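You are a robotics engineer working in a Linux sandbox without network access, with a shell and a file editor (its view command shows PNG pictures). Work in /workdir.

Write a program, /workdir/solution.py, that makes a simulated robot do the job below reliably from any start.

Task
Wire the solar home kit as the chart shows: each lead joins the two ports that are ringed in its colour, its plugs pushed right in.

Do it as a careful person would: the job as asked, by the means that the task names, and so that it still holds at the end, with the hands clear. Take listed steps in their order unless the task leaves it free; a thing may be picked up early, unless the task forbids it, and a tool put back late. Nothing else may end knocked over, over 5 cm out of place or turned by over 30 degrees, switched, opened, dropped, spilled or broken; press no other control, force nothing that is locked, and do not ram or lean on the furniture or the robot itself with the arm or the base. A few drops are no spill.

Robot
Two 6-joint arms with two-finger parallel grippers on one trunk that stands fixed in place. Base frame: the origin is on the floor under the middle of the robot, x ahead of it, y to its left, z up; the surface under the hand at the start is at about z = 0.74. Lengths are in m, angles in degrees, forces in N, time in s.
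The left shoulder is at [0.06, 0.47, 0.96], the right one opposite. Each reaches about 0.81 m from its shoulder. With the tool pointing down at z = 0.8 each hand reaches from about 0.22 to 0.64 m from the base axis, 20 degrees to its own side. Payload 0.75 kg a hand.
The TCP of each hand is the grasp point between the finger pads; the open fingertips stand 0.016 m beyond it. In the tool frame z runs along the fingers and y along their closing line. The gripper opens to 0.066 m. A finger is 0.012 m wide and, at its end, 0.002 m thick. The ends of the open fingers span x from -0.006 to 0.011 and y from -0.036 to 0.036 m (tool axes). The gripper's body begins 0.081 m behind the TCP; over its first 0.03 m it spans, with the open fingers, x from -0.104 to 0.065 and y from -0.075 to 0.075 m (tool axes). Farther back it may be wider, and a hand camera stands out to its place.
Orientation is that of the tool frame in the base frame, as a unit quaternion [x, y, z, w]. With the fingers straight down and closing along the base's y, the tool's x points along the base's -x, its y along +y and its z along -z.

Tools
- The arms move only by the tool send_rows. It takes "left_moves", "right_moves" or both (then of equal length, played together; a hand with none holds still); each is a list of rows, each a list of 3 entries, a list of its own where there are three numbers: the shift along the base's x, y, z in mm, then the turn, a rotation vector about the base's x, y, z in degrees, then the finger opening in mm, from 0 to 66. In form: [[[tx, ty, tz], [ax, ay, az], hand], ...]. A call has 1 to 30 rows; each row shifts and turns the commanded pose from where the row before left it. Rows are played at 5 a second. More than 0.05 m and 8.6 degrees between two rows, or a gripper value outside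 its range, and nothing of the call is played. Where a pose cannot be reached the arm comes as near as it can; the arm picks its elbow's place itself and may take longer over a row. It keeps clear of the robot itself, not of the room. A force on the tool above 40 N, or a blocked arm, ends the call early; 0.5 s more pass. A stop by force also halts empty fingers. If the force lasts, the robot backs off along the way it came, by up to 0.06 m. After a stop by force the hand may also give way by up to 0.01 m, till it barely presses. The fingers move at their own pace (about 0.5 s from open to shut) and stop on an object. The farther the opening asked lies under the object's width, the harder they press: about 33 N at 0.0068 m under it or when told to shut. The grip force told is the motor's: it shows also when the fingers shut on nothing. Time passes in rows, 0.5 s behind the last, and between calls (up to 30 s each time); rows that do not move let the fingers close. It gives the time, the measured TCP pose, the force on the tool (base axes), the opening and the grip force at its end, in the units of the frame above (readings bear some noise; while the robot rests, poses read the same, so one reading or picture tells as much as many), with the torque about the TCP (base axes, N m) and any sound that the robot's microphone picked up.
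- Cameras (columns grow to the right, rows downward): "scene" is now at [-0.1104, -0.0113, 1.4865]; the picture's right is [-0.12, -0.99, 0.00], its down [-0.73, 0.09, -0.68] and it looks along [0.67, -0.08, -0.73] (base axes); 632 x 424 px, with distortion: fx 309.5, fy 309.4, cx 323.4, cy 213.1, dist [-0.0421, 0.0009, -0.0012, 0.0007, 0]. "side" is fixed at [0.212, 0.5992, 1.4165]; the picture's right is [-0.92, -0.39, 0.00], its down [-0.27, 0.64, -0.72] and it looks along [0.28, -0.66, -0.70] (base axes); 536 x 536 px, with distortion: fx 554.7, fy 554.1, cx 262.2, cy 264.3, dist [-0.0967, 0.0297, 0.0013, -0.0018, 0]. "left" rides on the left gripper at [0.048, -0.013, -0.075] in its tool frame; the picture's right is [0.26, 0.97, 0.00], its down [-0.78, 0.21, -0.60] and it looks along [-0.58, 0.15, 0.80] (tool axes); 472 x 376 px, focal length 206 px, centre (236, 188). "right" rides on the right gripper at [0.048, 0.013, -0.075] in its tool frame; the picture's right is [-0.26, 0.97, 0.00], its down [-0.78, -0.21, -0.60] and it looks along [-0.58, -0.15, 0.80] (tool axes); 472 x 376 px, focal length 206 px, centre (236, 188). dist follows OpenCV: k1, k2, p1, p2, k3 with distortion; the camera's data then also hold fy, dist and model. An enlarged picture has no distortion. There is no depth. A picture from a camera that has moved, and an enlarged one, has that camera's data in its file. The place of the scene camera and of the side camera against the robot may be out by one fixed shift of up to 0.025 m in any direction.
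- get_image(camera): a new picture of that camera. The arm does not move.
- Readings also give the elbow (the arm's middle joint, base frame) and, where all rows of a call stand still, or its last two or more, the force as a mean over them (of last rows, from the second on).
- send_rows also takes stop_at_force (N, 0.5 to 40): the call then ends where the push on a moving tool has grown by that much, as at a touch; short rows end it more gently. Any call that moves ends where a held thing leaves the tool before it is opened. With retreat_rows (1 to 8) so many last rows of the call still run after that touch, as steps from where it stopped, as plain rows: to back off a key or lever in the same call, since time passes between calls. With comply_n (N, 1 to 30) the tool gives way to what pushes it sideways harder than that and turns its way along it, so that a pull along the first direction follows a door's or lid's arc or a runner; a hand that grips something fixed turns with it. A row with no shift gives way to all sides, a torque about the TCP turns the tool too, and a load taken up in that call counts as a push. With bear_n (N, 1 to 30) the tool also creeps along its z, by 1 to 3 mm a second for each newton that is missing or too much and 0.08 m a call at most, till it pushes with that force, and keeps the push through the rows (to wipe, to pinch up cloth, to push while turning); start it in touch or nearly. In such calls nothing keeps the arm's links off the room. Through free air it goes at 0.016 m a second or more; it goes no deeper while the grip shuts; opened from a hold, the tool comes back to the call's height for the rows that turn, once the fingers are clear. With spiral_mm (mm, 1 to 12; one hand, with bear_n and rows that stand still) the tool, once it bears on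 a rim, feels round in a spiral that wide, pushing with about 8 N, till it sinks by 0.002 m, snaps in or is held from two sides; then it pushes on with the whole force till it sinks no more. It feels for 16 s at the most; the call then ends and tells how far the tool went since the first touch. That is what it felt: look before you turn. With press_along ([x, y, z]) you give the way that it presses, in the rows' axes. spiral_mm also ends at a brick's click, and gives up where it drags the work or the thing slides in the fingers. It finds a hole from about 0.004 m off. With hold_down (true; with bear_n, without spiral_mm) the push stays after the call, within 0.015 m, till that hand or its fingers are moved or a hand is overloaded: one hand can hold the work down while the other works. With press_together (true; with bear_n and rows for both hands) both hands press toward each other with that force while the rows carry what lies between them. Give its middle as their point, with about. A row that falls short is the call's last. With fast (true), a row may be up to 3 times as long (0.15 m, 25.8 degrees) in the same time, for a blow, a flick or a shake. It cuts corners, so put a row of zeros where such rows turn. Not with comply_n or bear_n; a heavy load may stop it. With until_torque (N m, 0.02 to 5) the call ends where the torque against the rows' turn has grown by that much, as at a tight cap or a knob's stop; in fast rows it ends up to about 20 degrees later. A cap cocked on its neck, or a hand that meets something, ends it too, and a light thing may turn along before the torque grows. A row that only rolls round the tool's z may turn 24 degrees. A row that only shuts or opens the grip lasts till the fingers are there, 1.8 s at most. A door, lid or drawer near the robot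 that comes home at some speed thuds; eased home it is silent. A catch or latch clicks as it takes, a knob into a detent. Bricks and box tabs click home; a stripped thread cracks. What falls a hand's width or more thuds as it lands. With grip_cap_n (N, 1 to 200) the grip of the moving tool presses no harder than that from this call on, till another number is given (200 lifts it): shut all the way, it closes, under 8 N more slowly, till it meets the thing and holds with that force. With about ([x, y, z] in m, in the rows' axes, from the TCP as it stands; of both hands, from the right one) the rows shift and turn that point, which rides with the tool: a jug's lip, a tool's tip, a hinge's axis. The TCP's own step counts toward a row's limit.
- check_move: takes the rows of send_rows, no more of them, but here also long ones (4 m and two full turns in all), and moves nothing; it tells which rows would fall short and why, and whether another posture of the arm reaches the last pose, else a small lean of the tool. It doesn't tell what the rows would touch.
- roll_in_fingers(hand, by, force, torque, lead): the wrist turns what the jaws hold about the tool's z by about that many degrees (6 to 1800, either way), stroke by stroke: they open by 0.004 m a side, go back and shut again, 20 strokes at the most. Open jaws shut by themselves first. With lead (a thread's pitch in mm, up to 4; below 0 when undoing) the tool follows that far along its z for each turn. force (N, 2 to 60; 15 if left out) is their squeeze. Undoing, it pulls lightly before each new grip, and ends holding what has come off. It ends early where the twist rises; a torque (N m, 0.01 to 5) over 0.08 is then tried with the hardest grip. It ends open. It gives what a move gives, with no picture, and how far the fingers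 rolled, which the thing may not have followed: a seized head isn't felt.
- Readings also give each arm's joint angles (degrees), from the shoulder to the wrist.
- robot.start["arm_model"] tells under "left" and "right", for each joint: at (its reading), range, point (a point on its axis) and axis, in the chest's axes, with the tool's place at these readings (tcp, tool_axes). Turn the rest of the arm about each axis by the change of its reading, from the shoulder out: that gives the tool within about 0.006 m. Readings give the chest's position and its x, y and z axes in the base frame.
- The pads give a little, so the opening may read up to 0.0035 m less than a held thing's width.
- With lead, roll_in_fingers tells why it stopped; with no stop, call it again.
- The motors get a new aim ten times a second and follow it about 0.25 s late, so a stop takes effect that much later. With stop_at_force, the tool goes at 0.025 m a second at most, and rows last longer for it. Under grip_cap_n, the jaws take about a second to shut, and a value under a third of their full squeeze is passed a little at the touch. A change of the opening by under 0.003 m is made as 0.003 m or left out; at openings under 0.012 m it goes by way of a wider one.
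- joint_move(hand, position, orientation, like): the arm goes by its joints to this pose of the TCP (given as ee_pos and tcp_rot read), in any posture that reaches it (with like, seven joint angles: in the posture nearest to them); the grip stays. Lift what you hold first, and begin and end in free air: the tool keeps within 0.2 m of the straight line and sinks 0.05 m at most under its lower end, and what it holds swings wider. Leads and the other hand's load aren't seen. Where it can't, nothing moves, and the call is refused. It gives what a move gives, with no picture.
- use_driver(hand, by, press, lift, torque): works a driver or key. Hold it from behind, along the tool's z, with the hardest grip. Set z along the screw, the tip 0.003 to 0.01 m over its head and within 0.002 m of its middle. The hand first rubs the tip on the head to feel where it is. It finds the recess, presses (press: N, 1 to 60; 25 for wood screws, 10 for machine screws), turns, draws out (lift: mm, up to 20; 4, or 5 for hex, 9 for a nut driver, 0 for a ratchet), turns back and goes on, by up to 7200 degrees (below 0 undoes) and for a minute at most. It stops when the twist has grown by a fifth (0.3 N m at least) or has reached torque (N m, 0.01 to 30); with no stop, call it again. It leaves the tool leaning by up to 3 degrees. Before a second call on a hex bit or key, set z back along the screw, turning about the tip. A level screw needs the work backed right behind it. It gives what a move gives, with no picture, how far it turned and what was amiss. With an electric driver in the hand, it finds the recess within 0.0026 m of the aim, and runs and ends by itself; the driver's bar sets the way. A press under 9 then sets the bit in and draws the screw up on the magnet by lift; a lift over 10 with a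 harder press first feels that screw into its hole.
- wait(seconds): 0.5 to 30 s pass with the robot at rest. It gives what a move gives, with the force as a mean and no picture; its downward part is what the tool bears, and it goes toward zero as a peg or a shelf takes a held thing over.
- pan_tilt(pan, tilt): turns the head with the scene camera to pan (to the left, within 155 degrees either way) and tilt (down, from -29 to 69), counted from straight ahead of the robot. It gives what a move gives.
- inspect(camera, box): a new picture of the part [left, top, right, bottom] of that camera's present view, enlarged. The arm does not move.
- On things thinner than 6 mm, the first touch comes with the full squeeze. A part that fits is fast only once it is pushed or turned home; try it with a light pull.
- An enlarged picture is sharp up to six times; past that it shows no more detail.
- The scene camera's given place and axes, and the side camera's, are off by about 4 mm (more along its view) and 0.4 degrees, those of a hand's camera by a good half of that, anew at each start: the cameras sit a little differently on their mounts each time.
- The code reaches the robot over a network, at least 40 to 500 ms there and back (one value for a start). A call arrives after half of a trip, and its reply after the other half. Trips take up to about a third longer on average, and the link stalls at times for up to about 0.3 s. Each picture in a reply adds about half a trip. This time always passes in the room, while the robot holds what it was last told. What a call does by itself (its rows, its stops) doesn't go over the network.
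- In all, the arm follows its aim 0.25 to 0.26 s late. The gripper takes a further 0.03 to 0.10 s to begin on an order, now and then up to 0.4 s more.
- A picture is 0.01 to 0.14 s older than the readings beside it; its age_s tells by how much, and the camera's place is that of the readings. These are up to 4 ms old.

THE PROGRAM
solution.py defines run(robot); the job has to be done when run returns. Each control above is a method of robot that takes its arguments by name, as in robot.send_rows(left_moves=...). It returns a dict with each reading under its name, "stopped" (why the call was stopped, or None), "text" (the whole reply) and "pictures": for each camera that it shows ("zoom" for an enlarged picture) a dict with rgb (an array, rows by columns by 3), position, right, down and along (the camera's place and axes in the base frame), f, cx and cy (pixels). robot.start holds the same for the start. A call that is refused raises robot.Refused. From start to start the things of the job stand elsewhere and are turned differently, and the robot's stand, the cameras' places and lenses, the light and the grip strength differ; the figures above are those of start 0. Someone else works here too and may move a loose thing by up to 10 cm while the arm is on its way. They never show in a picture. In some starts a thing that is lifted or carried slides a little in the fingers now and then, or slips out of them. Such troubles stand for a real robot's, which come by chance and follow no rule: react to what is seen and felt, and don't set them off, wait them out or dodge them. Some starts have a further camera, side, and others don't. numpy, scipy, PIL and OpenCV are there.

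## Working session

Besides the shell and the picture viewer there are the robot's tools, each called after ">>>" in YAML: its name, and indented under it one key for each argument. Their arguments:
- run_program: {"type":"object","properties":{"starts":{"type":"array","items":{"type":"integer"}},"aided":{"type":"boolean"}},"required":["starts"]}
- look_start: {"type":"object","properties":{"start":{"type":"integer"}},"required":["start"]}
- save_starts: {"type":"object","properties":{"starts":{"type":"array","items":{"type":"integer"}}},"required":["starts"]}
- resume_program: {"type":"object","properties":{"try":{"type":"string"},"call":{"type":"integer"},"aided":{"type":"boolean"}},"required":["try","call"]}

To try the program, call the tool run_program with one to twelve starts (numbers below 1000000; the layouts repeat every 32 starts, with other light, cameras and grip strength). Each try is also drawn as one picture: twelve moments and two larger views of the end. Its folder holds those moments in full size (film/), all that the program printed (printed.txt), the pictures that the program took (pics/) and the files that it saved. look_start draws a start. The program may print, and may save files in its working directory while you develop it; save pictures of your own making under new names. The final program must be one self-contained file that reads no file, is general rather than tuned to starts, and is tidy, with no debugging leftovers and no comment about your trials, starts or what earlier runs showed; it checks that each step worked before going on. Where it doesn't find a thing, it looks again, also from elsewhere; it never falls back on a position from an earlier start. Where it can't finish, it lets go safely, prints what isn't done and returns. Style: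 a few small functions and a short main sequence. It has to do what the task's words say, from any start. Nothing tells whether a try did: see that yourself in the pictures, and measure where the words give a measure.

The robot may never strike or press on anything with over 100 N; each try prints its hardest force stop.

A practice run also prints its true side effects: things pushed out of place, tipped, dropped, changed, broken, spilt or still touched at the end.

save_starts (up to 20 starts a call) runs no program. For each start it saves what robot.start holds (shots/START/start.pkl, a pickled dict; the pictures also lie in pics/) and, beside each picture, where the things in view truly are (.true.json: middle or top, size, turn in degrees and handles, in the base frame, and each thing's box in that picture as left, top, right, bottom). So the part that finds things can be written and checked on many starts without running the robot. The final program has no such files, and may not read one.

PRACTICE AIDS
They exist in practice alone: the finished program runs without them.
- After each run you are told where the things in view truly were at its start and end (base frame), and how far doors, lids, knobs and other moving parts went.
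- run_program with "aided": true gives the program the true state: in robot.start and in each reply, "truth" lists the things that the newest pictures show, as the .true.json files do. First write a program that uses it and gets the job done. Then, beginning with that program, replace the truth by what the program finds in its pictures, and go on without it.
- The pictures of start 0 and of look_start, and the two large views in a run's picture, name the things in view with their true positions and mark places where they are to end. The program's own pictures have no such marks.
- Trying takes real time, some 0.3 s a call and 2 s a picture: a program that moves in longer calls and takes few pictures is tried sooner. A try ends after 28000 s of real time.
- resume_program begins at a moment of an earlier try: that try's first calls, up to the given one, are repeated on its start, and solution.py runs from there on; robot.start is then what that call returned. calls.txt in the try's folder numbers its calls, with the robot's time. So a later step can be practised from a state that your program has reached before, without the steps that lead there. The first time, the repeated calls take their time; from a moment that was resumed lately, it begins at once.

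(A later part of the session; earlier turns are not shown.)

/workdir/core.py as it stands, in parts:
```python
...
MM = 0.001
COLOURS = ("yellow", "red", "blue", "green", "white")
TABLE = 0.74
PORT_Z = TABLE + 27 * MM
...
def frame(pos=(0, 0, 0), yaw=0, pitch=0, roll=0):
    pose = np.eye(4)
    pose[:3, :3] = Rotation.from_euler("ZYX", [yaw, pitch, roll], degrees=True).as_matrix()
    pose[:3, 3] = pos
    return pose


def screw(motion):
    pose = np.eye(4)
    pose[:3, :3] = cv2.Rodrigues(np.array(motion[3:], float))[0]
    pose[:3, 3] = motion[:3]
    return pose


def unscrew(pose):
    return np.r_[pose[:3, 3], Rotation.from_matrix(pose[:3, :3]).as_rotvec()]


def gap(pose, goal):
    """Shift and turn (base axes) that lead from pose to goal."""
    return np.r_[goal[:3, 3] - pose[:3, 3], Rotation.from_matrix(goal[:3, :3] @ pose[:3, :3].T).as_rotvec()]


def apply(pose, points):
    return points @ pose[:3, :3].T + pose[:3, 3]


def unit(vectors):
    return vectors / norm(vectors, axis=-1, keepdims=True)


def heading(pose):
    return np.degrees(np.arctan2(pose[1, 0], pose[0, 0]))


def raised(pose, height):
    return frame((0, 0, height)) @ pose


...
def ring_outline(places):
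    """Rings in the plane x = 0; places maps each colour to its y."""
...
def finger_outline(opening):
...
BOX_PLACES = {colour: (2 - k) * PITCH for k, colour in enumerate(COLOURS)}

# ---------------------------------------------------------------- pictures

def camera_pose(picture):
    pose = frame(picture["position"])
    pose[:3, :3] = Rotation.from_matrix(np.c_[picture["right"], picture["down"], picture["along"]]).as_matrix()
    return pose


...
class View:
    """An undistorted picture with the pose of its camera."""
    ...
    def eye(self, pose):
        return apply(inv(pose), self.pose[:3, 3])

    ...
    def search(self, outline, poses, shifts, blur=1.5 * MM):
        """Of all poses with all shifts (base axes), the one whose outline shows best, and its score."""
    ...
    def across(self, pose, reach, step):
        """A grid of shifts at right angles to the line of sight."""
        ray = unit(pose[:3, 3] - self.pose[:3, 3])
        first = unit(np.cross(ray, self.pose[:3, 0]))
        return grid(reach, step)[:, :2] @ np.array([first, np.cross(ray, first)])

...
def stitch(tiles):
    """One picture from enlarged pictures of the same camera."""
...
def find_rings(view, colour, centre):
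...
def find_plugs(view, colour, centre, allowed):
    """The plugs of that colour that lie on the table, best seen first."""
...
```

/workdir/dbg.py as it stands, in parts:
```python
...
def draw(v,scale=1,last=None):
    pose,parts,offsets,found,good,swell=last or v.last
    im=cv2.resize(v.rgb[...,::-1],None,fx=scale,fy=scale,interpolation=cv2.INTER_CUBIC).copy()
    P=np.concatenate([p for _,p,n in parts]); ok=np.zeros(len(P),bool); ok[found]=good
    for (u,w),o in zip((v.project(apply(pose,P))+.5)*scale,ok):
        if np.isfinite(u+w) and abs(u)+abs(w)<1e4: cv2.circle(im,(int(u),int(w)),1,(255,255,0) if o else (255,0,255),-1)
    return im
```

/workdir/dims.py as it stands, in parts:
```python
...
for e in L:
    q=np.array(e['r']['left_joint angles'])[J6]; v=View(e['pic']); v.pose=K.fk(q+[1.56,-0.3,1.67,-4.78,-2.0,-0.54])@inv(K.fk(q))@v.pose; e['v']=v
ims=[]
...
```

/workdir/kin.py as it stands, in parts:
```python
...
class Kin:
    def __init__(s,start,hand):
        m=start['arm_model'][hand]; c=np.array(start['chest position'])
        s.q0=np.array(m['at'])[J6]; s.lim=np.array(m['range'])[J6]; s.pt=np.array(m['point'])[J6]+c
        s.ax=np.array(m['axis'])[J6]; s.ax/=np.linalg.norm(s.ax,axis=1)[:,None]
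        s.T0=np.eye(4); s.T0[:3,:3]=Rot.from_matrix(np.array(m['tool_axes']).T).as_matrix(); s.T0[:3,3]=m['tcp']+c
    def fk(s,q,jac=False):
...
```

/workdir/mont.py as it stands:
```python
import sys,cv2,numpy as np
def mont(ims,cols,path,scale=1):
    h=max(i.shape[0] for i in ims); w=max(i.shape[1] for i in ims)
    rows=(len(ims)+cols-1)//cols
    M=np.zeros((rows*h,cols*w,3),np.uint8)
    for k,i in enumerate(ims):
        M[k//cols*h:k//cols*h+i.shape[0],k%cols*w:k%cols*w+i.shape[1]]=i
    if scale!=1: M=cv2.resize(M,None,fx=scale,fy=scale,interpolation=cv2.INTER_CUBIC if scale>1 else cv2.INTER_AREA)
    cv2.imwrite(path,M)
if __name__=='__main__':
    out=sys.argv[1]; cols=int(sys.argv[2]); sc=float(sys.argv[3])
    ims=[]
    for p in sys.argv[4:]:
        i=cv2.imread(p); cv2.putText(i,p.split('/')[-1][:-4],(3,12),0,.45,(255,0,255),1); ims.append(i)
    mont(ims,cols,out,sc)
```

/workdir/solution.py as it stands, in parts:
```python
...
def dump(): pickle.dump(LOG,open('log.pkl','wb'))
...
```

```bash
cd /workdir && cat > arm.py <<'E'
from core import *


# ---------------------------------------------------------------- arms

JOINTS = [0, 1, 3, 4, 5, 6]
LOWEST = np.array([-168, -98, 22, -168, 14, -168])
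HIGHEST = np.array([168, 66, 170, 168, 118, 168])
PLAY = np.array([0.12, 0.8, 0.38, 0.15, 0.15, 0.15])
TIP = frame((1 * MM, 0, 16 * MM))


class Trouble(Exception):
    """A step has not worked."""


def pointing(tilt):
    """The fingers' orientation when they point down and, by tilt, along x."""
    return frame(pitch=180 - tilt)


class Hand:
    """One arm. Its poses are those of the point between the fingertips, in the scene camera's world."""

    def __init__(self, robot, side):
        model, chest = robot.start["arm_model"][side], np.array(robot.start["chest position"])
        self.robot, self.side, self.reply = robot, side, robot.start
        self.zero = np.array(model["at"])[JOINTS]
        self.pivots, self.axes = np.array(model["point"])[JOINTS] + chest, unit(np.array(model["axis"])[JOINTS])
        self.home = frame(model["tcp"] + chest)
        self.home[:3, :3] = Rotation.from_matrix(np.transpose(model["tool_axes"])).as_matrix()
        self.errors, self.lag, self.drift = np.zeros(9), np.zeros(6), np.zeros(6)
        self.aim, self.opening = self.joints, 66
        self.lens = robot.start["pictures"][side]
        self.mount = inv(self.tip(self.joints)) @ camera_pose(self.lens)

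    def read(self, name):
        return self.reply[f"{self.side}_{name}"]

    @property
    def joints(self):
        return np.array(self.read("joint angles"))[JOINTS]

    @property
    def pose(self):
        return self.tip(self.joints)

    def chain(self, joints):
        """The tool's pose by the arm's model, with the pivots and axes of the joints."""
        pose, pivots, axes = np.eye(4), [], []
        for pivot, axis, angle in zip(self.pivots, self.axes, np.radians(joints - self.zero)):
            pivots.append(apply(pose, pivot))
            axes.append(pose[:3, :3] @ axis)
            turn = screw(np.r_[0, 0, 0, axis * angle])
            turn[:3, 3] = pivot - apply(turn, pivot)
            pose = pose @ turn
        return pose @ self.home, np.array(pivots), np.array(axes)

    def tip(self, joints):
        pose = self.chain(joints + self.errors[:6])[0] @ TIP
        pose[:3, 3] += self.errors[6:] * MM
        return pose

    def solve(self, goal, joints=None):
        """The joint angles that reach the goal within their limits, or None."""
        tool = frame(-self.errors[6:] * MM) @ goal @ inv(TIP)
        joints = (self.joints if joints is None else joints) + self.errors[:6]
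        for _ in range(40):
            pose, pivots, axes = self.chain(joints)
            miss = gap(pose, tool)
            if abs(miss).max() < 1e-5:
                joints = joints - self.errors[:6]
                if joints[4] < 0:
                    joints = joints * [1, 1, 1, 1, -1, 1] + [0, 0, 0, 180, -2 * self.errors[4], 180]
                joints = (joints + 180) % 360 - 180
                return joints if ((LOWEST < joints) & (joints < HIGHEST)).all() else None
            slopes = np.c_[np.cross(axes, pose[:3, 3] - pivots), axes]
            step = np.degrees(np.linalg.solve(slopes @ slopes.T + 1e-6 * np.eye(6), slopes @ miss))
            joints = joints + step * min(1, 30 / abs(step).max())
        return None

    def route(self, goal, stride):
        """Joint angles along a straight line to the goal, the turn being shared out evenly over the joints."""
        start, end = self.joints, self.solve(goal)
        if end is None:
            raise Trouble(f"the {self.side} hand does not reach its goal")
        line = self.pose[:3, 3], goal[:3, 3]
        count = int(max(norm(line[1] - line[0]) / stride, norm(end - start) / 8)) + 1
        for share in np.arange(1, count + 1) / count:
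            even = start + share * (end - start)
            pose = self.tip(even)
            pose[:3, 3] = line[0] + share * (line[1] - line[0])
            straight = self.solve(pose, even)
            yield straight if straight is not None and abs(straight - even).max() < 40 else even

    def send(self, aims, **options):
        rows = []
        for aim in aims:
            step = gap(self.chain(self.aim)[0], self.chain(aim)[0])
            parts = int(max(norm(step[:3]) / 0.045, np.degrees(norm(step[3:])) / 8)) + 1
            rows += [[list(step[:3] / MM / parts), list(np.degrees(step[3:]) / parts), self.opening]] * parts
            self.aim = aim
        for first in range(0, len(rows), 30):
            self.reply = self.robot.send_rows(**{f"{self.side}_moves": rows[first:first + 30]}, **options)
            if self.reply["stopped"]:
                return False
        return True

    def move(self, goal, stride=0.03):
        """Goes to the goal, leading each joint by its lag and by its friction in the way that it turns."""
        aims, before = [], self.joints
        for joints in self.route(goal, stride):
            self.drift = np.where(abs(joints - before) > 0.04, np.sign(joints - before), self.drift)
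            aims.append(joints + self.lag + self.drift * PLAY)
            before = joints
        if not self.send(aims + aims[-1:]):
            raise Trouble(f"the {self.side} hand was stopped")
        self.lag = self.aim - self.joints - self.drift * PLAY

    def grip(self, opening):
        self.opening = opening
        self.send([self.aim] * 3)

    def look(self, point, radius):
        """An enlarged view of all that lies within radius of the point."""
        camera = self.pose @ self.mount
        return View(enlarge(self.robot, self.side, self.lens, apply(inv(camera), point), radius), camera)


def enlarge(robot, camera, lens, point, radius):
    """An enlarged picture round a point that is given in the camera's own axes."""
    size = np.array(lens["rgb"].shape[1::-1])
    half = size / 2 * np.clip(2 * radius * lens["f"] / point[2] / size[1], 1 / 6, 1)
    middle = np.clip(point[:2] / point[2] * lens["f"] + [lens["cx"], lens["cy"]], half, size - half)
    box = [round(edge) for edge in np.r_[middle - half, middle + half]]
    return robot.inspect(camera=camera, box=box)["pictures"]["zoom"]


def find_fingers(hand):
    """Measures where the camera sits against the fingertips."""
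    hand.grip(44)
    tip, outline = hand.pose, finger_outline(hand.read("opening"))
    view = hand.look(tip[:3, 3], 0.032)
    found = view.search(outline, [tip], view.across(tip, 9 * MM, 0.7 * MM), MM)[0]
    found, seen = view.fit(outline, found, (3, 3, 3, 0.3, 0.3, 0.3), prior=tip)
    note(view, "fingers", seen=seen, at=unscrew(inv(tip) @ found))
    if seen > 0.6:
        hand.mount = inv(found) @ view.pose
    return seen > 0.6


def sight_box(hand, box):
    """The power box's pose in the fingertips' frame, or None."""
    view = hand.look(box[:3, 3], 0.11)
    found = view.search(ring_outline({"blue": 0}), [box], view.across(box, 0.06, 2 * MM))[0]
    ray = unit(found[:3, 3] - view.pose[:3, 3])
    turned = [found @ screw(np.r_[0, 0, 0, ray @ found[:3, :3] * np.radians(angle)]) for angle in np.arange(-9, 10, 1.5)]
    found = view.search(ring_outline(BOX_PLACES), turned, np.arange(-0.04, 0.04, 4 * MM)[:, None] * ray)[0]
    found, seen = view.fit(ring_outline(BOX_PLACES), found, (30, 30, 30, 10, 10, 10), (3, 3, 2, 2, 1.5, 1, 0.7))
    note(view, "box", seen=seen, at=gap(box, found))
    return inv(hand.pose) @ found if seen > 0.55 else None


def calibrate(hand, box):
    """Finds the errors of the joints' readings from views of the power box."""
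    sightings, inward = [], -1 if hand.side == "left" else 1

    def misses(errors):
        hand.errors = errors
        weights = np.repeat([1 / MM, 170], 3)
        return np.r_[np.ravel([gap(hand.tip(joints), box @ inv(seen)) * weights for joints, seen in sightings]),
                     errors * np.repeat([0.5, 0.1, 0.5], [6, 2, 1])]

    for yaw, tilt, lean in ((0, 35, 0), (35, 40, 10), (-35, 45, -10), (10, 20, 15), (-15, 55, 15), (0, 30, -20)):
        goal = box @ frame((-0.02, 0, 0), yaw * inward, 0, lean) @ pointing(tilt) @ frame((0, 0, -0.12))
        if hand.solve(goal) is not None:
            hand.move(goal)
            seen = sight_box(hand, box)
            if seen is not None:
                sightings.append((hand.joints, seen))
                fit = least_squares(misses, hand.errors, loss="soft_l1", f_scale=2)
                hand.errors = fit.x
    log("errors", hand.errors, np.round(fit.fun[:-9].reshape(-1, 6), 1).tolist())
    return len(sightings) >= 3
E
cat > dev.py <<'E'
import cv2,numpy as np,pickle,os
np.set_printoptions(precision=1,suppress=True,linewidth=200)
N=[0]; VIEWS=[]
def fmt(x):
    if isinstance(x,np.ndarray) and x.shape==(6,) and abs(x[:3]).max()<.5: return str(np.round(x*[1e3,1e3,1e3,57.3,57.3,57.3],1))
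    if isinstance(x,(float,np.floating)): return '%.2f'%x
    return str(x)
def log(*a):
    with open('dev.txt','a') as f: print(*a,file=f)
def note(view,tag,**k):
    from dbg import draw
    N[0]+=1; name='%03d_%s'%(N[0],tag.replace(' ','_'))
    log(name,*['%s=%s'%(a,fmt(b)) for a,b in k.items()])
    os.makedirs('n',exist_ok=True)
    cv2.imwrite('n/%s.jpg'%name,draw(view) if hasattr(view,'last') else view.rgb[...,::-1])
    pickle.dump(dict(rgb=view.rgb,f=view.f,cx=view.centre[0]+.5,cy=view.centre[1]+.5,pose=view.pose,k=k,last=getattr(view,'last',[None])[0]),open('n/%s.pkl'%name,'wb'))
E
cat > build.sh <<'E'
#!/bin/bash
cd /workdir
( cat core.py; echo; echo "import sys; sys.path.insert(0,'/workdir')"; echo "from dev import *"; for f in "$@"; do grep -v '^from \(core\|arm\|job\) import' $f; echo; done ) > solution.py
python3 -m py_compile solution.py
E
chmod +x build.sh
cat > job.py <<'E'
from core import *
from arm import *


# ---------------------------------------------------------------- the scene

def park(hand):
    hand.move(frame((0.22, 0.52 if hand.side == "left" else -0.52, 1.0)) @ pointing(0), 0.04)


def photograph(robot, centre):
    """A sharp picture of the whole table top from the head."""
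    lens = robot.get_image(camera="scene")["pictures"]["scene"]
    middle = apply(inv(camera_pose(lens)), np.r_[centre, TABLE])
    step = np.array(lens["rgb"].shape[1::-1]) / 1450 * middle[2]
    tiles = [enlarge(robot, "scene", lens, middle + np.r_[step * [i, j] * 0.96, 0], step[1] / 2)
             for i in (-1, 0, 1) for j in (-0.5, 0.5)]
    picture = stitch(tiles)
    return View(picture, camera_pose(picture))


class Kit:
    """The ports, as the head camera sees them: x points into each."""

    def __init__(self, robot):
        self.robot = robot
        robot.pan_tilt(pan=0, tilt=52)
        view = photograph(robot, (0.42, 0))
        rings = {colour: find_rings(view, colour, (0.45, 0)) for colour in COLOURS}
        middle = min(rings["blue"], key=lambda blue: min(norm(gap(blue, red)[:3]) for red in rings["red"]))
        box, seen = view.fit(ring_outline(BOX_PLACES), middle, (30, 30, 30, 0.4, 0.4, 10), (3, 3, 2, 1.5, 1, 0.7, 0.5))
        self.lift = PORT_Z - box[2, 3]
        view.pose = raised(view.pose, self.lift)
        self.box = frame(np.r_[box[:2, 3], PORT_Z], heading(box))
        self.ports = {}
        for colour in COLOURS:
            inner = self.box @ frame((0, BOX_PLACES[colour], 0))
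            outer = max(find_rings(view, colour, (0.45, 0)), key=lambda ring: norm(gap(ring, inner)[:3]))
            self.ports[colour] = [inner, outer]
        self.view = view

    def clearance(self, points):
        """How far the points lie in front of the row of devices."""
        faces = np.array([self.box] + [ports[1] for ports in self.ports.values()])
        return -(np.einsum("...k,nk->...n", points, faces[:, :3, 0]) - (faces[:, :3, 3] * faces[:, :3, 0]).sum(1)).max(-1)

    def plugs(self, colour):
        return find_plugs(self.view, colour, (0.45, 0), lambda points: self.clearance(points) > 0)
E
cat > exp.py <<'E'
def run(robot):
    hands=[Hand(robot,s) for s in ('left','right')]
    for h in hands: park(h)
    kit=Kit(robot)
    for h in hands:
        h.move(kit.box@frame((-.13,0,.12))@pointing(20))
        find_fingers(h); h.grip(66); calibrate(h,kit.box)
        log('lag',h.lag)
        park(h)
E
./build.sh arm.py job.py exp.py
```

```text
(no output)
```

>>> run_program:
  starts: [0,13,14]

```text
start 0: the program ran to its end; ended at 64 s after 38 calls; force stops 0; side effects: none; picture: runs/010_start0/film.png
truly, at the start (base frame, m): yellow test lead middle [0.37, 0.114, 0.743]; yellow plug middle [0.358, 0.284, 0.746], turned 4.0 degrees; yellow plug middle [0.382, -0.056, 0.746], turned -176.0 degrees; red test lead middle [0.289, 0.067, 0.743]; red plug middle [0.287, 0.237, 0.746], turned 0.0 degrees; red plug middle [0.289, -0.104, 0.746], turned -180.0 degrees; blue test lead middle [0.396, 0.022, 0.743]; blue plug middle [0.404, 0.193, 0.746], turned -3.0 degrees; blue plug middle [0.387, -0.148, 0.746], turned 177.0 degrees; green test lead middle [0.347, -0.092, 0.743]; green plug middle [0.346, 0.079,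 0.746], turned 0.0 degrees; green plug middle [0.347, -0.263, 0.746], turned -180.0 degrees; white test lead middle [0.451, 0.032, 0.743]; white plug middle [0.45, 0.202, 0.746], turned 0.0 degrees; white plug middle [0.451, -0.139, 0.746], turned -180.0 degrees; wiring chart middle [0.667, -0.051, 0.904], turned -94.0 degrees
truly, at the end (base frame, m): yellow test lead middle [0.37, 0.114, 0.743]; yellow plug middle [0.358, 0.284, 0.746], turned 4.0 degrees; yellow plug middle [0.382, -0.056, 0.746], turned -176.0 degrees; red test lead middle [0.289, 0.067, 0.743]; red plug middle [0.287, 0.237, 0.746], turned 0.0 degrees; red plug middle [0.289, -0.104, 0.746], turned -180.0 degrees; blue test lead middle [0.396, 0.022, 0.743]; blue plug middle [0.404, 0.193, 0.746], turned -3.0 degrees; blue plug middle [0.387, -0.148, 0.746], turned 177.0 degrees; green test lead middle [0.347, -0.092, 0.743]; green plug middle [0.346, 0.079, 0.746], turned 0.0 degrees; green plug middle [0.347, -0.263, 0.746], turned -180.0 degrees; white test lead middle [0.451, 0.032, 0.743]; white plug middle [0.45, 0.202, 0.746], turned 0.0 degrees; white plug middle [0.451, -0.139, 0.746], turned -180.0 degrees; lantern cell middle [0.302, -0.58, 0.756], turned -90.0 degrees
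truly, parts that move: white flat box right front ear turns from 90 (shut) to 0 (open) degrees: -0 at the start, -0 to -0 on the way, -0 at the end

start 13: the program crashed; ended at 41 s after 27 calls; force stops 0; side effects: none; picture: runs/010_start13/film.png
truly, at the start (base frame, m): yellow test lead middle [0.473, 0.168, 0.743]; yellow plug middle [0.462, 0.337, 0.746], turned 0.0 degrees; yellow plug middle [0.453, 0.003, 0.746], turned 157.0 degrees; red test lead middle [0.392, 0.16, 0.743]; red plug middle [0.39, 0.329, 0.746], turned -8.0 degrees; red plug middle [0.393, -0.008, 0.746], turned 170.0 degrees; blue test lead middle [0.467, 0.066, 0.743]; blue plug middle [0.429, 0.231, 0.746], turned 19.0 degrees; blue plug middle [0.474, -0.104, 0.746], turned -178.0 degrees; green test lead middle [0.373, 0.069, 0.744]; green plug middle [0.403, 0.236, 0.746], turned -7.0 degrees; green plug middle [0.352, -0.1, 0.746], turned 178.0 degrees; white test lead middle [0.498, 0.133, 0.743]; white plug middle [0.497, 0.303, 0.746], turned 0.0 degrees; white plug middle [0.497, -0.038, 0.746], turned -180.0 degrees; wiring chart middle [0.742, 0.059, 0.904], turned -88.0 degrees
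truly, at the end (base frame, m): yellow test lead middle [0.473, 0.168, 0.743]; yellow plug middle [0.462, 0.337, 0.746], turned 0.0 degrees; yellow plug middle [0.453, 0.003, 0.746], turned 157.0 degrees; red test lead middle [0.392, 0.16, 0.743]; red plug middle [0.39, 0.329, 0.746], turned -8.0 degrees; red plug middle [0.393, -0.008, 0.746], turned 170.0 degrees; blue test lead middle [0.467, 0.066, 0.743]; blue plug middle [0.429, 0.231, 0.746], turned 19.0 degrees; blue plug middle [0.474, -0.104, 0.746], turned -178.0 degrees; green test lead middle [0.373, 0.069, 0.744]; green plug middle [0.403, 0.236, 0.746], turned -7.0 degrees; green plug middle [0.352, -0.1, 0.746], turned 178.0 degrees; white test lead middle [0.498, 0.133, 0.743]; white plug middle [0.497, 0.303, 0.746], turned 0.0 degrees; white plug middle [0.497, -0.038, 0.746], turned -180.0 degrees; dimmer board middle [0.365, -0.556, 0.777], turned -90.0 degrees
Traceback (most recent call last):
  File "solution.py", line 531, in run
    h.move(kit.box@frame((-.13,0,.12))@pointing(20))
    ~~~~~~^^^^^^^^^^^^^^^^^^^^^^^^^^^^^^^^^^^^^^^^^^
  File "solution.py", line 405, in move
    for joints in self.route(goal, stride):
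                  ~~~~~~~~~~^^^^^^^^^^^^^^
  File "solution.py", line 379, in route
    raise Trouble(f"the {self.side} hand does not reach its goal")
<run_path>.Trouble: the right hand does not reach its goal

start 14: the program crashed; ended at 11 s after 10 calls; force stops 0; side effects: none; picture: runs/010_start14/film.png
truly, at the start (base frame, m): yellow test lead middle [0.325, -0.038, 0.743]; yellow plug middle [0.308, 0.132, 0.746], turned 6.0 degrees; yellow plug middle [0.341, -0.208, 0.746], turned -174.0 degrees; red test lead middle [0.253, -0.026, 0.744]; red plug middle [0.24, 0.144, 0.746], turned 4.0 degrees; red plug middle [0.267, -0.196, 0.746], turned -170.0 degrees; blue test lead middle [0.369, -0.121, 0.743]; blue plug middle [0.367, 0.049, 0.746], turned 0.0 degrees; blue plug middle [0.369, -0.292, 0.746], turned -180.0 degrees; green test lead middle [0.284, -0.202, 0.743]; green plug middle [0.236, -0.039, 0.746], turned 6.0 degrees; green plug middle [0.337, -0.365, 0.746], turned -164.0 degrees; white test lead middle [0.383, -0.049, 0.743]; white plug middle [0.381, 0.122, 0.746], turned 0.0 degrees; white plug middle [0.383, -0.219, 0.746], turned -180.0 degrees; wiring chart middle [0.62, -0.202, 0.904], turned -90.0 degrees
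truly, at the end (base frame, m): yellow test lead middle [0.325, -0.038, 0.743]; yellow plug middle [0.308, 0.132, 0.746], turned 6.0 degrees; yellow plug middle [0.341, -0.208, 0.746], turned -174.0 degrees; red test lead middle [0.253, -0.026, 0.744]; red plug middle [0.24, 0.144, 0.746], turned 4.0 degrees; red plug middle [0.267, -0.196, 0.746], turned -170.0 degrees; blue test lead middle [0.369, -0.121, 0.743]; blue plug middle [0.367, 0.049, 0.746], turned 0.0 degrees; blue plug middle [0.369, -0.292, 0.746], turned -180.0 degrees; green test lead middle [0.284, -0.202, 0.743]; green plug middle [0.236, -0.039, 0.746], turned 6.0 degrees; green plug middle [0.337, -0.365, 0.746], turned -164.0 degrees; white test lead middle [0.383, -0.049, 0.743]; white plug middle [0.381, 0.122, 0.746], turned 0.0 degrees; white plug middle [0.383, -0.219, 0.746], turned -180.0 degrees; lantern cell middle [0.252, -0.68, 0.756], turned -90.0 degrees
Traceback (most recent call last):
  File "solution.py", line 531, in run
    h.move(kit.box@frame((-.13,0,.12))@pointing(20))
    ~~~~~~^^^^^^^^^^^^^^^^^^^^^^^^^^^^^^^^^^^^^^^^^^
  File "solution.py", line 405, in move
    for joints in self.route(goal, stride):
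                  ~~~~~~~~~~^^^^^^^^^^^^^^
  File "solution.py", line 379, in route
    raise Trouble(f"the {self.side} hand does not reach its goal")
<run_path>.Trouble: the left hand does not reach its goal
```

```bash
cd /workdir && cat runs/010_start0/dev.txt; cat runs/010_start13/dev.txt; python3 mont.py v/a.png 5 .7 runs/010_start0/n/*.jpg
```

```text
001_fingers seen=0.59 at=[-0.2  2.8  0.  -0.  -0.   0. ]
002_box seen=1.00 at=[-10.6  22.6 -10.2  -2.2   3.8   4.7]
003_box seen=1.00 at=[ 1.6 -6.4  1.7 -0.1 -0.1 -0. ]
004_box seen=1.00 at=[-2.5  6.7  0.4  0.1  0.1  0.1]
005_box seen=1.00 at=[ 2.7 -0.3 -1.   0.1 -0.1  0.2]
006_box seen=1.00 at=[-2.5 -1.1 -3.1 -0.1  0.3 -0.1]
errors [  1.2  -0.3   0.9  -4.4  -1.3  -1.3   2.8 -12.1  -1.5] [[-0.8, -0.9, -0.4, 0.0, -0.7, -0.0], [0.1, 4.5, -0.9, 0.2, -0.7, 0.2], [1.0, -3.5, -1.2, -0.2, -0.9, -0.0], [-1.8, -0.2, 0.6, 0.1, 0.0, -0.0], [1.4, 0.8, 1.9, 0.3, -0.4, 0.1]]
lag [-0.2  0.2 -1.2  1.2  0.5 -1.4]
007_fingers seen=0.53 at=[ 1.6  2.1  1.3 -0.  -0.   0. ]
008_box seen=1.00 at=[ -2.5 -11.5  -7.7  -1.8   2.   -0.8]
009_box seen=1.00 at=[-2.1  4.9  1.1  0.   0.1 -0. ]
010_box seen=1.00 at=[-0.6  0.9 -0.2  0.2 -0.1 -0. ]
011_box seen=1.00 at=[ 3.2 -4.4  2.4 -0.2  0.2  0.1]
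errors [ 0.1  0.8 -1.  -1.9 -2.2  1.3 -7.5 -4.5  1. ] [[-0.6, 0.9, 1.5, -0.2, 0.4, -0.4], [1.3, -3.1, -0.7, -0.4, 0.8, 0.4], [0.7, -1.0, 1.0, -0.8, 1.0, 0.3], [-1.7, 2.9, -1.5, 0.2, -0.4, -0.4]]
lag [-0.2  0.1 -2.1  1.1  0.6 -0.9]
001_fingers seen=0.75 at=[ 0.1  1.2  1.3  0.1 -0.  -0.1]
002_box seen=1.00 at=[ 0.8 -3.9  3.6  1.8 -0.8 -0.6]
003_box seen=1.00 at=[-0.2 -3.5  0.4 -0.1  0.2 -0. ]
004_box seen=1.00 at=[ 0.2  6.5  0.9  0.5  0.  -0.1]
005_box seen=1.00 at=[ 0.3 -0.3 -1.5 -0.  -0.2  0. ]
006_box seen=1.00 at=[ 0.9  2.6  2.   0.1 -0.1 -0. ]
007_box seen=1.00 at=[ 0.5 -2.   0.2 -0.2 -0.2  0.1]
errors [-1.  -0.1  0.3  1.6 -1.6 -0.3 -2.6  4.2 -0.9] [[0.2, 0.2, 0.2, 0.1, 0.2, -0.2], [0.2, 3.4, -0.7, 0.5, -0.2, -0.0], [-0.1, -4.2, -0.3, -1.0, -0.2, 0.1], [0.1, 0.3, 1.5, 0.3, 0.7, -0.0], [-0.5, -2.3, -1.1, -0.4, 0.1, 0.1], [-0.0, 1.4, 0.2, 0.4, 0.5, -0.3]]
lag [-0.2 -0.5 -0.3  1.7  0.2 -1.6]
```

View /workdir/v/a.png

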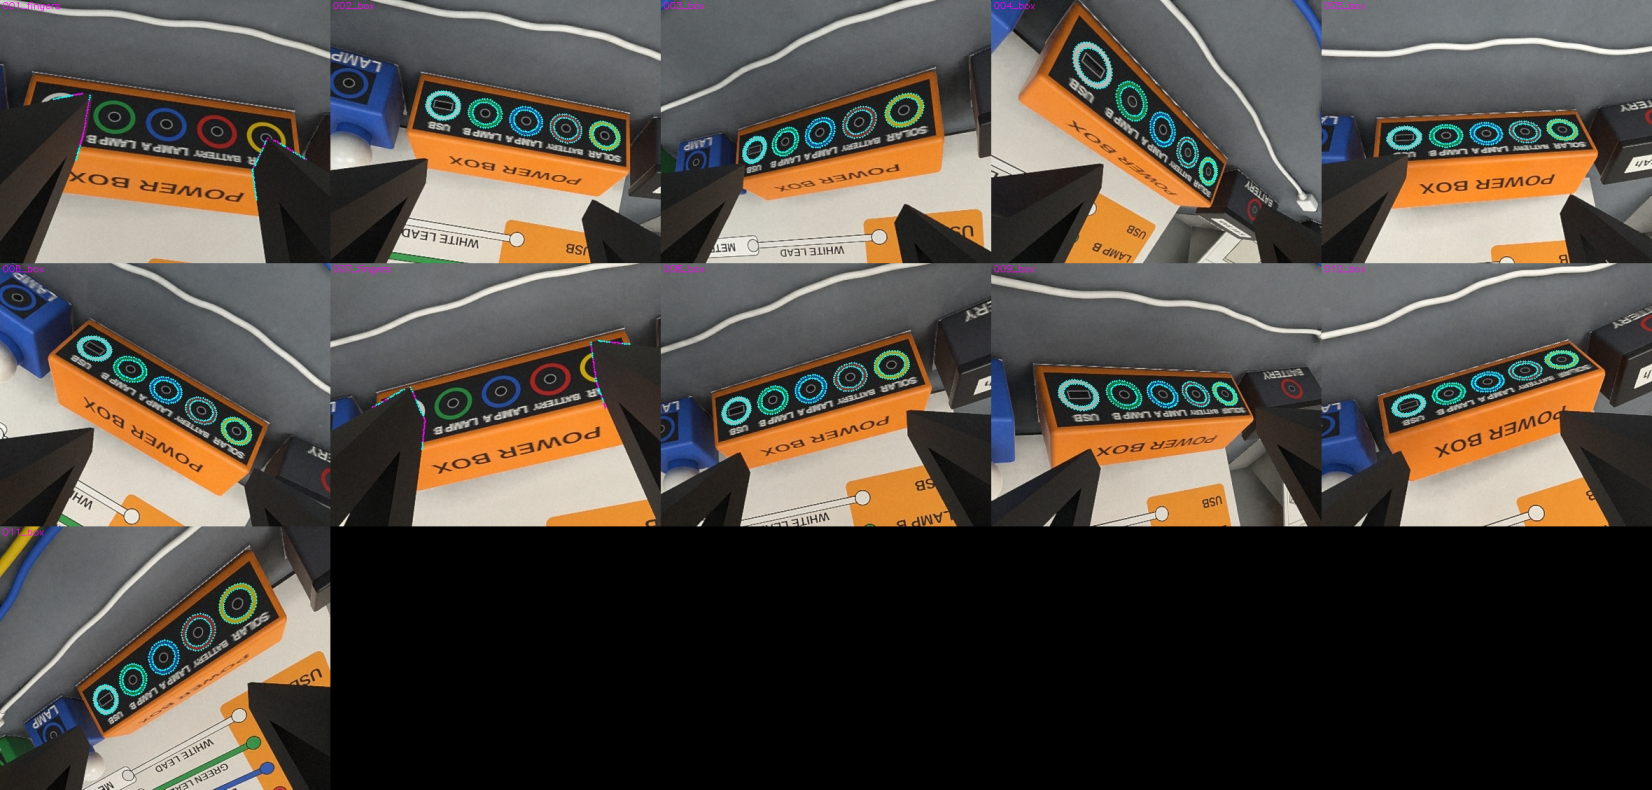

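```bash
cd /workdir && cat > exp.py <<'E'
def run(robot):
    hands=[Hand(robot,s) for s in ('left','right')]
    for h in hands: park(h)
    kit=Kit(robot); box=kit.box; rng=np.random.default_rng(1); D=[]
    for h in hands:
        sg=1 if h.side=='left' else -1
        h.move(frame((.36,.2*sg,.86))@pointing(-10))
        find_fingers(h); h.grip(66); calibrate(h,kit.box); n=0
        while n<16:
            goal=box@frame((-.02,0,0),rng.uniform(-55,55),0,rng.uniform(-20,20))@pointing(rng.uniform(10,60))@frame((0,0,-rng.uniform(.09,.17)))@frame(yaw=rng.choice([0,0,60,-60]))
            if h.solve(goal) is None or goal[2,3]<.83: continue
            n+=1; h.move(goal); seen=sight_box(h,box)
            if seen is not None: D.append((h.side,h.joints,h.drift.copy(),seen,h.errors,gap(h.pose,goal)))
        park(h)
    pickle.dump((robot.start,box,D),open('cal.pkl','wb'))
E
./build.sh arm.py job.py exp.py
```

```text
(no output)
```

>>> run_program:
  starts: [0,13,14]

```text
start 0: the program ran to its end; ended at 192 s after 103 calls; force stops 0; side effects: none; picture: runs/011_start0/film.png
truly, at the start (base frame, m): yellow test lead middle [0.37, 0.114, 0.743]; yellow plug middle [0.358, 0.284, 0.746], turned 4.0 degrees; yellow plug middle [0.382, -0.056, 0.746], turned -176.0 degrees; red test lead middle [0.289, 0.067, 0.743]; red plug middle [0.287, 0.237, 0.746], turned 0.0 degrees; red plug middle [0.289, -0.104, 0.746], turned -180.0 degrees; blue test lead middle [0.396, 0.022, 0.743]; blue plug middle [0.404, 0.193, 0.746], turned -3.0 degrees; blue plug middle [0.387, -0.148, 0.746], turned 177.0 degrees; green test lead middle [0.347, -0.092, 0.743]; green plug middle [0.346, 0.079, 0.746], turned 0.0 degrees; green plug middle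 [0.347, -0.263, 0.746], turned -180.0 degrees; white test lead middle [0.451, 0.032, 0.743]; white plug middle [0.45, 0.202, 0.746], turned 0.0 degrees; white plug middle [0.451, -0.139, 0.746], turned -180.0 degrees; wiring chart middle [0.667, -0.051, 0.904], turned -94.0 degrees
truly, at the end (base frame, m): yellow test lead middle [0.37, 0.114, 0.743]; yellow plug middle [0.358, 0.284, 0.746], turned 4.0 degrees; yellow plug middle [0.382, -0.056, 0.746], turned -176.0 degrees; red test lead middle [0.289, 0.067, 0.743]; red plug middle [0.287, 0.237, 0.746], turned 0.0 degrees; red plug middle [0.289, -0.104, 0.746], turned -180.0 degrees; blue test lead middle [0.396, 0.022, 0.743]; blue plug middle [0.404, 0.193, 0.746], turned -3.0 degrees; blue plug middle [0.387, -0.148, 0.746], turned 177.0 degrees; green test lead middle [0.347, -0.092, 0.743]; green plug middle [0.346, 0.079, 0.746], turned 0.0 degrees; green plug middle [0.347, -0.263, 0.746], turned -180.0 degrees; white test lead middle [0.451, 0.032, 0.743]; white plug middle [0.45, 0.202, 0.746], turned 0.0 degrees; white plug middle [0.451, -0.139, 0.746], turned -180.0 degrees; lantern cell middle [0.302, -0.58, 0.756], turned -90.0 degrees
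truly, parts that move: white flat box right front ear turns from 90 (shut) to 0 (open) degrees: -0 at the start, -0 to -0 on the way, -0 at the end

start 13: the program ran to its end; ended at 185 s after 101 calls; force stops 0; side effects: none; picture: runs/011_start13/film.png
truly, at the start (base frame, m): yellow test lead middle [0.473, 0.168, 0.743]; yellow plug middle [0.462, 0.337, 0.746], turned 0.0 degrees; yellow plug middle [0.453, 0.003, 0.746], turned 157.0 degrees; red test lead middle [0.392, 0.16, 0.743]; red plug middle [0.39, 0.329, 0.746], turned -8.0 degrees; red plug middle [0.393, -0.008, 0.746], turned 170.0 degrees; blue test lead middle [0.467, 0.066, 0.743]; blue plug middle [0.429, 0.231, 0.746], turned 19.0 degrees; blue plug middle [0.474, -0.104, 0.746], turned -178.0 degrees; green test lead middle [0.373, 0.069, 0.744]; green plug middle [0.403, 0.236, 0.746], turned -7.0 degrees; green plug middle [0.352, -0.1, 0.746], turned 178.0 degrees; white test lead middle [0.498, 0.133, 0.743]; white plug middle [0.497, 0.303, 0.746], turned 0.0 degrees; white plug middle [0.497, -0.038, 0.746], turned -180.0 degrees; wiring chart middle [0.742, 0.059, 0.904], turned -88.0 degrees
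truly, at the end (base frame, m): yellow test lead middle [0.473, 0.168, 0.743]; yellow plug middle [0.462, 0.337, 0.746], turned 0.0 degrees; yellow plug middle [0.453, 0.003, 0.746], turned 157.0 degrees; red test lead middle [0.392, 0.16, 0.743]; red plug middle [0.39, 0.329, 0.746], turned -8.0 degrees; red plug middle [0.393, -0.008, 0.746], turned 170.0 degrees; blue test lead middle [0.467, 0.066, 0.743]; blue plug middle [0.429, 0.231, 0.746], turned 19.0 degrees; blue plug middle [0.474, -0.104, 0.746], turned -178.0 degrees; green test lead middle [0.373, 0.069, 0.744]; green plug middle [0.403, 0.236, 0.746], turned -7.0 degrees; green plug middle [0.352, -0.1, 0.746], turned 178.0 degrees; white test lead middle [0.498, 0.133, 0.743]; white plug middle [0.497, 0.303, 0.746], turned 0.0 degrees; white plug middle [0.497, -0.038, 0.746], turned -180.0 degrees; dimmer board middle [0.365, -0.556, 0.777], turned -90.0 degrees

start 14: the program ran to its end; ended at 212 s after 106 calls; force stops 0; side effects: none; picture: runs/011_start14/film.png
truly, at the start (base frame, m): yellow test lead middle [0.325, -0.038, 0.743]; yellow plug middle [0.308, 0.132, 0.746], turned 6.0 degrees; yellow plug middle [0.341, -0.208, 0.746], turned -174.0 degrees; red test lead middle [0.253, -0.026, 0.744]; red plug middle [0.24, 0.144, 0.746], turned 4.0 degrees; red plug middle [0.267, -0.196, 0.746], turned -170.0 degrees; blue test lead middle [0.369, -0.121, 0.743]; blue plug middle [0.367, 0.049, 0.746], turned 0.0 degrees; blue plug middle [0.369, -0.292, 0.746], turned -180.0 degrees; green test lead middle [0.284, -0.202, 0.743]; green plug middle [0.236, -0.039, 0.746], turned 6.0 degrees; green plug middle [0.337, -0.365, 0.746], turned -164.0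 degrees; white test lead middle [0.383, -0.049, 0.743]; white plug middle [0.381, 0.122, 0.746], turned 0.0 degrees; white plug middle [0.383, -0.219, 0.746], turned -180.0 degrees; wiring chart middle [0.62, -0.202, 0.904], turned -90.0 degrees
truly, at the end (base frame, m): yellow test lead middle [0.325, -0.038, 0.743]; yellow plug middle [0.308, 0.132, 0.746], turned 6.0 degrees; yellow plug middle [0.341, -0.208, 0.746], turned -174.0 degrees; red test lead middle [0.253, -0.026, 0.744]; red plug middle [0.24, 0.144, 0.746], turned 4.0 degrees; red plug middle [0.267, -0.196, 0.746], turned -170.0 degrees; blue test lead middle [0.369, -0.121, 0.743]; blue plug middle [0.367, 0.049, 0.746], turned 0.0 degrees; blue plug middle [0.369, -0.292, 0.746], turned -180.0 degrees; green test lead middle [0.284, -0.202, 0.743]; green plug middle [0.236, -0.039, 0.746], turned 6.0 degrees; green plug middle [0.337, -0.365, 0.746], turned -164.0 degrees; white test lead middle [0.383, -0.049, 0.743]; white plug middle [0.381, 0.122, 0.746], turned 0.0 degrees; white plug middle [0.383, -0.219, 0.746], turned -180.0 degrees; lantern cell middle [0.252, -0.68, 0.756], turned -90.0 degrees
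```

```bash
cd /workdir && grep -h fingers runs/011_*/dev.txt; cat > t4.py <<'E'
from arm import *
import pickle,types
np.set_printoptions(precision=1,suppress=True,linewidth=200)
for s in (0,13,14):
  st,box,D=pickle.load(open(f'runs/011_start{s}/cal.pkl','rb'))
  for side in ('left','right'):
    h=Hand(types.SimpleNamespace(start=st),side); S=[d for d in D if d[0]==side]
    print(s,side,len(S),'move err rms',np.sqrt((np.array([d[5] for d in S])**2).mean(0))*[1e3,1e3,1e3,57,57,57])
    for name,use in (('base',[]),('+tool t',[9,10,11]),('+tool tr',list(range(9,15))),('+backlash',list(range(15,21))),('+t+backlash',[9,10,11]+list(range(15,21)))):
        idx=list(range(9))+use
        def f(y):
            x=np.zeros(21); x[idx]=y; h.errors=x[:9]
            return np.r_[np.ravel([gap(h.tip(d[1]+x[15:]*d[2])@screw(np.r_[x[9:12]*MM,np.radians(x[12:15])]),box@inv(d[3]))*np.repeat([1e3,170],3) for d in S]),y*.1]
        r=least_squares(f,np.zeros(len(idx))); e=r.fun[:-len(idx)].reshape(-1,6)/[1,1,1,3,3,3]
        print('  %-12s'%name,np.round(np.sqrt((e**2).mean(0)),2).tolist(),r.x)
E
python3 t4.py
```

```text
001_fingers seen=0.90 at=[-0.7  3.2  1.3 -0.1 -0.   0.1]
023_fingers seen=0.97 at=[ 1.5  2.1  1.6 -0.  -0.   0. ]
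001_fingers seen=0.93 at=[ 0.1  1.2  1.2  0.1 -0.  -0.1]
024_fingers seen=0.94 at=[-0.  -0.8  3.2  0.1 -0.  -0.2]
001_fingers seen=0.96 at=[ 4.2  0.7  1.1 -0.1 -0.   0.2]
021_fingers seen=0.96 at=[ 4.3  1.4 -3.8  0.  -0.   0. ]
0 left 16 move err rms [3.1 3.6 3.1 1.  1.3 1.3]
  base         [1.66, 2.75, 1.8, 0.29, 0.25, 0.15] [ 1.1  0.7  0.1 -4.4 -1.5 -1.5  2.7 -6.5  3.5]
  +tool t      [0.52, 0.41, 0.97, 0.25, 0.1, 0.11] [ 1.4  0.5 -0.2 -4.5 -0.9 -1.4  9.8 -5.9 -3.3  3.8 -0.7 -6.3]
  +tool tr     [0.53, 0.43, 0.99, 0.21, 0.1, 0.1] [ 1.5  0.4 -0.2 -4.6 -0.9 -0.6 10.5 -5.2 -3.8  3.8 -0.7 -6.2 -0.1  0.1  0.7]
  +backlash    [1.34, 1.93, 1.52, 0.29, 0.28, 0.13] [ 1.1  1.3 -0.8 -4.4 -1.2 -1.5  1.8 -5.   5.1  0.1  0.1  0.4 -0.1 -0.   0.1]
  +t+backlash  [0.39, 0.42, 0.97, 0.24, 0.12, 0.1] [ 1.3  0.6 -0.3 -4.5 -0.9 -1.4  8.9 -5.9 -2.1  3.7 -0.6 -5.2  0.   0.   0.1 -0.  -0.   0. ]
0 right 16 move err rms [6.2 3.6 4.6 0.7 1.7 1.3]
  base         [1.04, 2.45, 1.16, 0.19, 0.16, 0.15] [ 0.1 -1.6  1.3 -1.6 -2.1  1.1 -1.7  2.8 -9. ]
  +tool t      [0.54, 0.39, 0.83, 0.09, 0.07, 0.09] [ 0.3  0.1 -0.4 -1.8 -1.8  1.4  1.1 -1.2 -5.6  3.7  0.7 -5.7]
  +tool tr     [0.54, 0.39, 0.83, 0.09, 0.07, 0.09] [ 0.3  0.  -0.4 -1.8 -1.8  0.7  1.  -1.1 -5.7  3.7  0.8 -5.7 -0.   0.   0.7]
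  +backlash    [1.11, 2.26, 1.08, 0.2, 0.13, 0.15] [ 0.2 -1.5  1.2 -1.6 -2.1  1.2 -1.6  2.4 -8.6  0.1  0.1  0.1  0.  -0.1  0. ]
  +t+backlash  [0.52, 0.39, 0.76, 0.1, 0.06, 0.08] [ 0.3 -0.1 -0.3 -1.8 -1.8  1.4  1.3 -0.8 -6.2  3.6  0.7 -5.6  0.   0.1  0.1  0.   0.   0. ]
13 left 16 move err rms [3.2 3.4 3.8 1.1 0.6 0.8]
  base         [1.55, 2.55, 1.48, 0.25, 0.28, 0.19] [-0.9 -0.3  0.5  1.8 -1.7 -0.4 -0.6  4.9  0.6]
  +tool t      [0.82, 0.46, 0.71, 0.23, 0.21, 0.17] [-0.7 -0.1  0.1  1.7 -1.3 -0.3  4.6  6.8 -4.   3.5 -0.8 -6.5]
  +tool tr     [0.8, 0.41, 0.71, 0.13, 0.19, 0.14] [-0.7 -0.2  0.   1.5 -1.4 -0.1  4.1  7.6 -4.6  3.6 -0.8 -6.1 -0.1  0.3  0.1]
  +backlash    [1.25, 1.64, 1.17, 0.22, 0.34, 0.15] [-0.9  0.2 -0.1  1.8 -1.6 -0.4 -2.1  6.   2.3  0.1  0.1  0.2 -0.  -0.2  0.1]
  +t+backlash  [0.79, 0.43, 0.71, 0.2, 0.23, 0.16] [-0.8 -0.   0.1  1.7 -1.4 -0.3  3.8  6.9 -3.3  3.1 -0.8 -6.   0.  -0.   0.   0.  -0.   0. ]
13 right 16 move err rms [4.8 2.9 4.9 1.  1.5 1. ]
  base         [0.92, 1.72, 1.63, 0.19, 0.2, 0.1] [-1.1 -0.6  0.6  3.1  2.2  3.2 12.6  1.8 -4.2]
  +tool t      [0.62, 0.44, 0.9, 0.14, 0.13, 0.1] [-0.9 -0.5  0.4  3.   2.5  3.4 18.7  3.6 -6.5  3.4  0.8 -5.3]
  +tool tr     [0.61, 0.45, 0.91, 0.13, 0.11, 0.1] [-0.9 -0.6  0.4  3.   2.5  1.7 18.7  3.4 -7.1  3.4  0.9 -5.2  0.   0.1  1.7]
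  +backlash    [0.91, 1.65, 1.4, 0.24, 0.15, 0.12] [-1.1 -0.1  0.2  3.1  2.2  3.3 12.   0.7 -1.9  0.  -0.1 -0.   0.1 -0.1  0.1]
  +t+backlash  [0.61, 0.46, 0.87, 0.13, 0.12, 0.1] [-0.9 -0.5  0.4  3.   2.4  3.4 18.3  3.5 -5.8  3.3  0.7 -4.9  0.  -0.  -0.   0.1 -0.1  0. ]
14 left 16 move err rms [3.5 2.9 2.6 0.7 1.2 0.9]
  base         [1.74, 2.03, 2.13, 0.31, 0.24, 0.09] [-0.6 -0.3  0.9 -0.4  0.6 -0.6  4.  -4.4 -2.1]
  +tool t      [0.6, 0.62, 1.27, 0.25, 0.19, 0.15] [-0.3 -0.4  0.8 -0.4  1.  -0.4 11.8 -6.2 -6.8  3.7 -0.5 -6.8]
  +tool tr     [0.61, 0.57, 1.27, 0.26, 0.15, 0.14] [-0.2 -0.3  0.8 -0.4  1.  -0.2 12.3 -6.2 -5.8  3.7 -0.5 -6.8  0.  -0.1  0.2]
  +backlash    [1.58, 1.84, 1.99, 0.37, 0.23, 0.09] [-0.7  0.5 -0.1 -0.4  0.6 -0.7  2.4 -2.4  1.5 -0.1  0.1  0.2  0.1 -0.1  0. ]
  +t+backlash  [0.58, 0.56, 1.22, 0.25, 0.18, 0.17] [-0.3 -0.2  0.5 -0.4  1.  -0.4 11.5 -5.5 -5.8  3.7 -0.5 -6.3  0.   0.1  0.1  0.   0.  -0. ]
14 right 15 move err rms [3.3 3.1 4.9 0.9 1.  0.7]
  base         [1.61, 3.08, 1.66, 0.37, 0.28, 0.16] [-0.7 -1.1  1.7  1.9 -0.1 -0.5 11.1 -2.5 -1. ]
  +tool t      [0.65, 0.44, 1.25, 0.28, 0.15, 0.13] [-0.5 -0.6  1.   1.8  0.4 -0.3 14.9 -3.6 -3.4  3.6  0.2 -5.8]
  +tool tr     [0.57, 0.48, 1.25, 0.16, 0.11, 0.14] [-0.9 -0.6  0.9  1.7  0.5 -0.3 12.2 -2.1 -4.6  3.6  0.1 -6.2 -0.3  0.3 -0.3]
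  +backlash    [1.54, 2.84, 1.56, 0.42, 0.25, 0.18] [-0.7 -1.   1.6  2.  -0.1 -0.5 10.6 -2.7 -0.3  0.1  0.   0.1  0.1 -0.1  0.2]
  +t+backlash  [0.63, 0.48, 1.24, 0.28, 0.13, 0.14] [-0.5 -0.6  1.   1.8  0.4 -0.3 14.8 -3.8 -3.2  3.6  0.2 -5.6  0.   0.   0.   0.1  0.   0.1]
```

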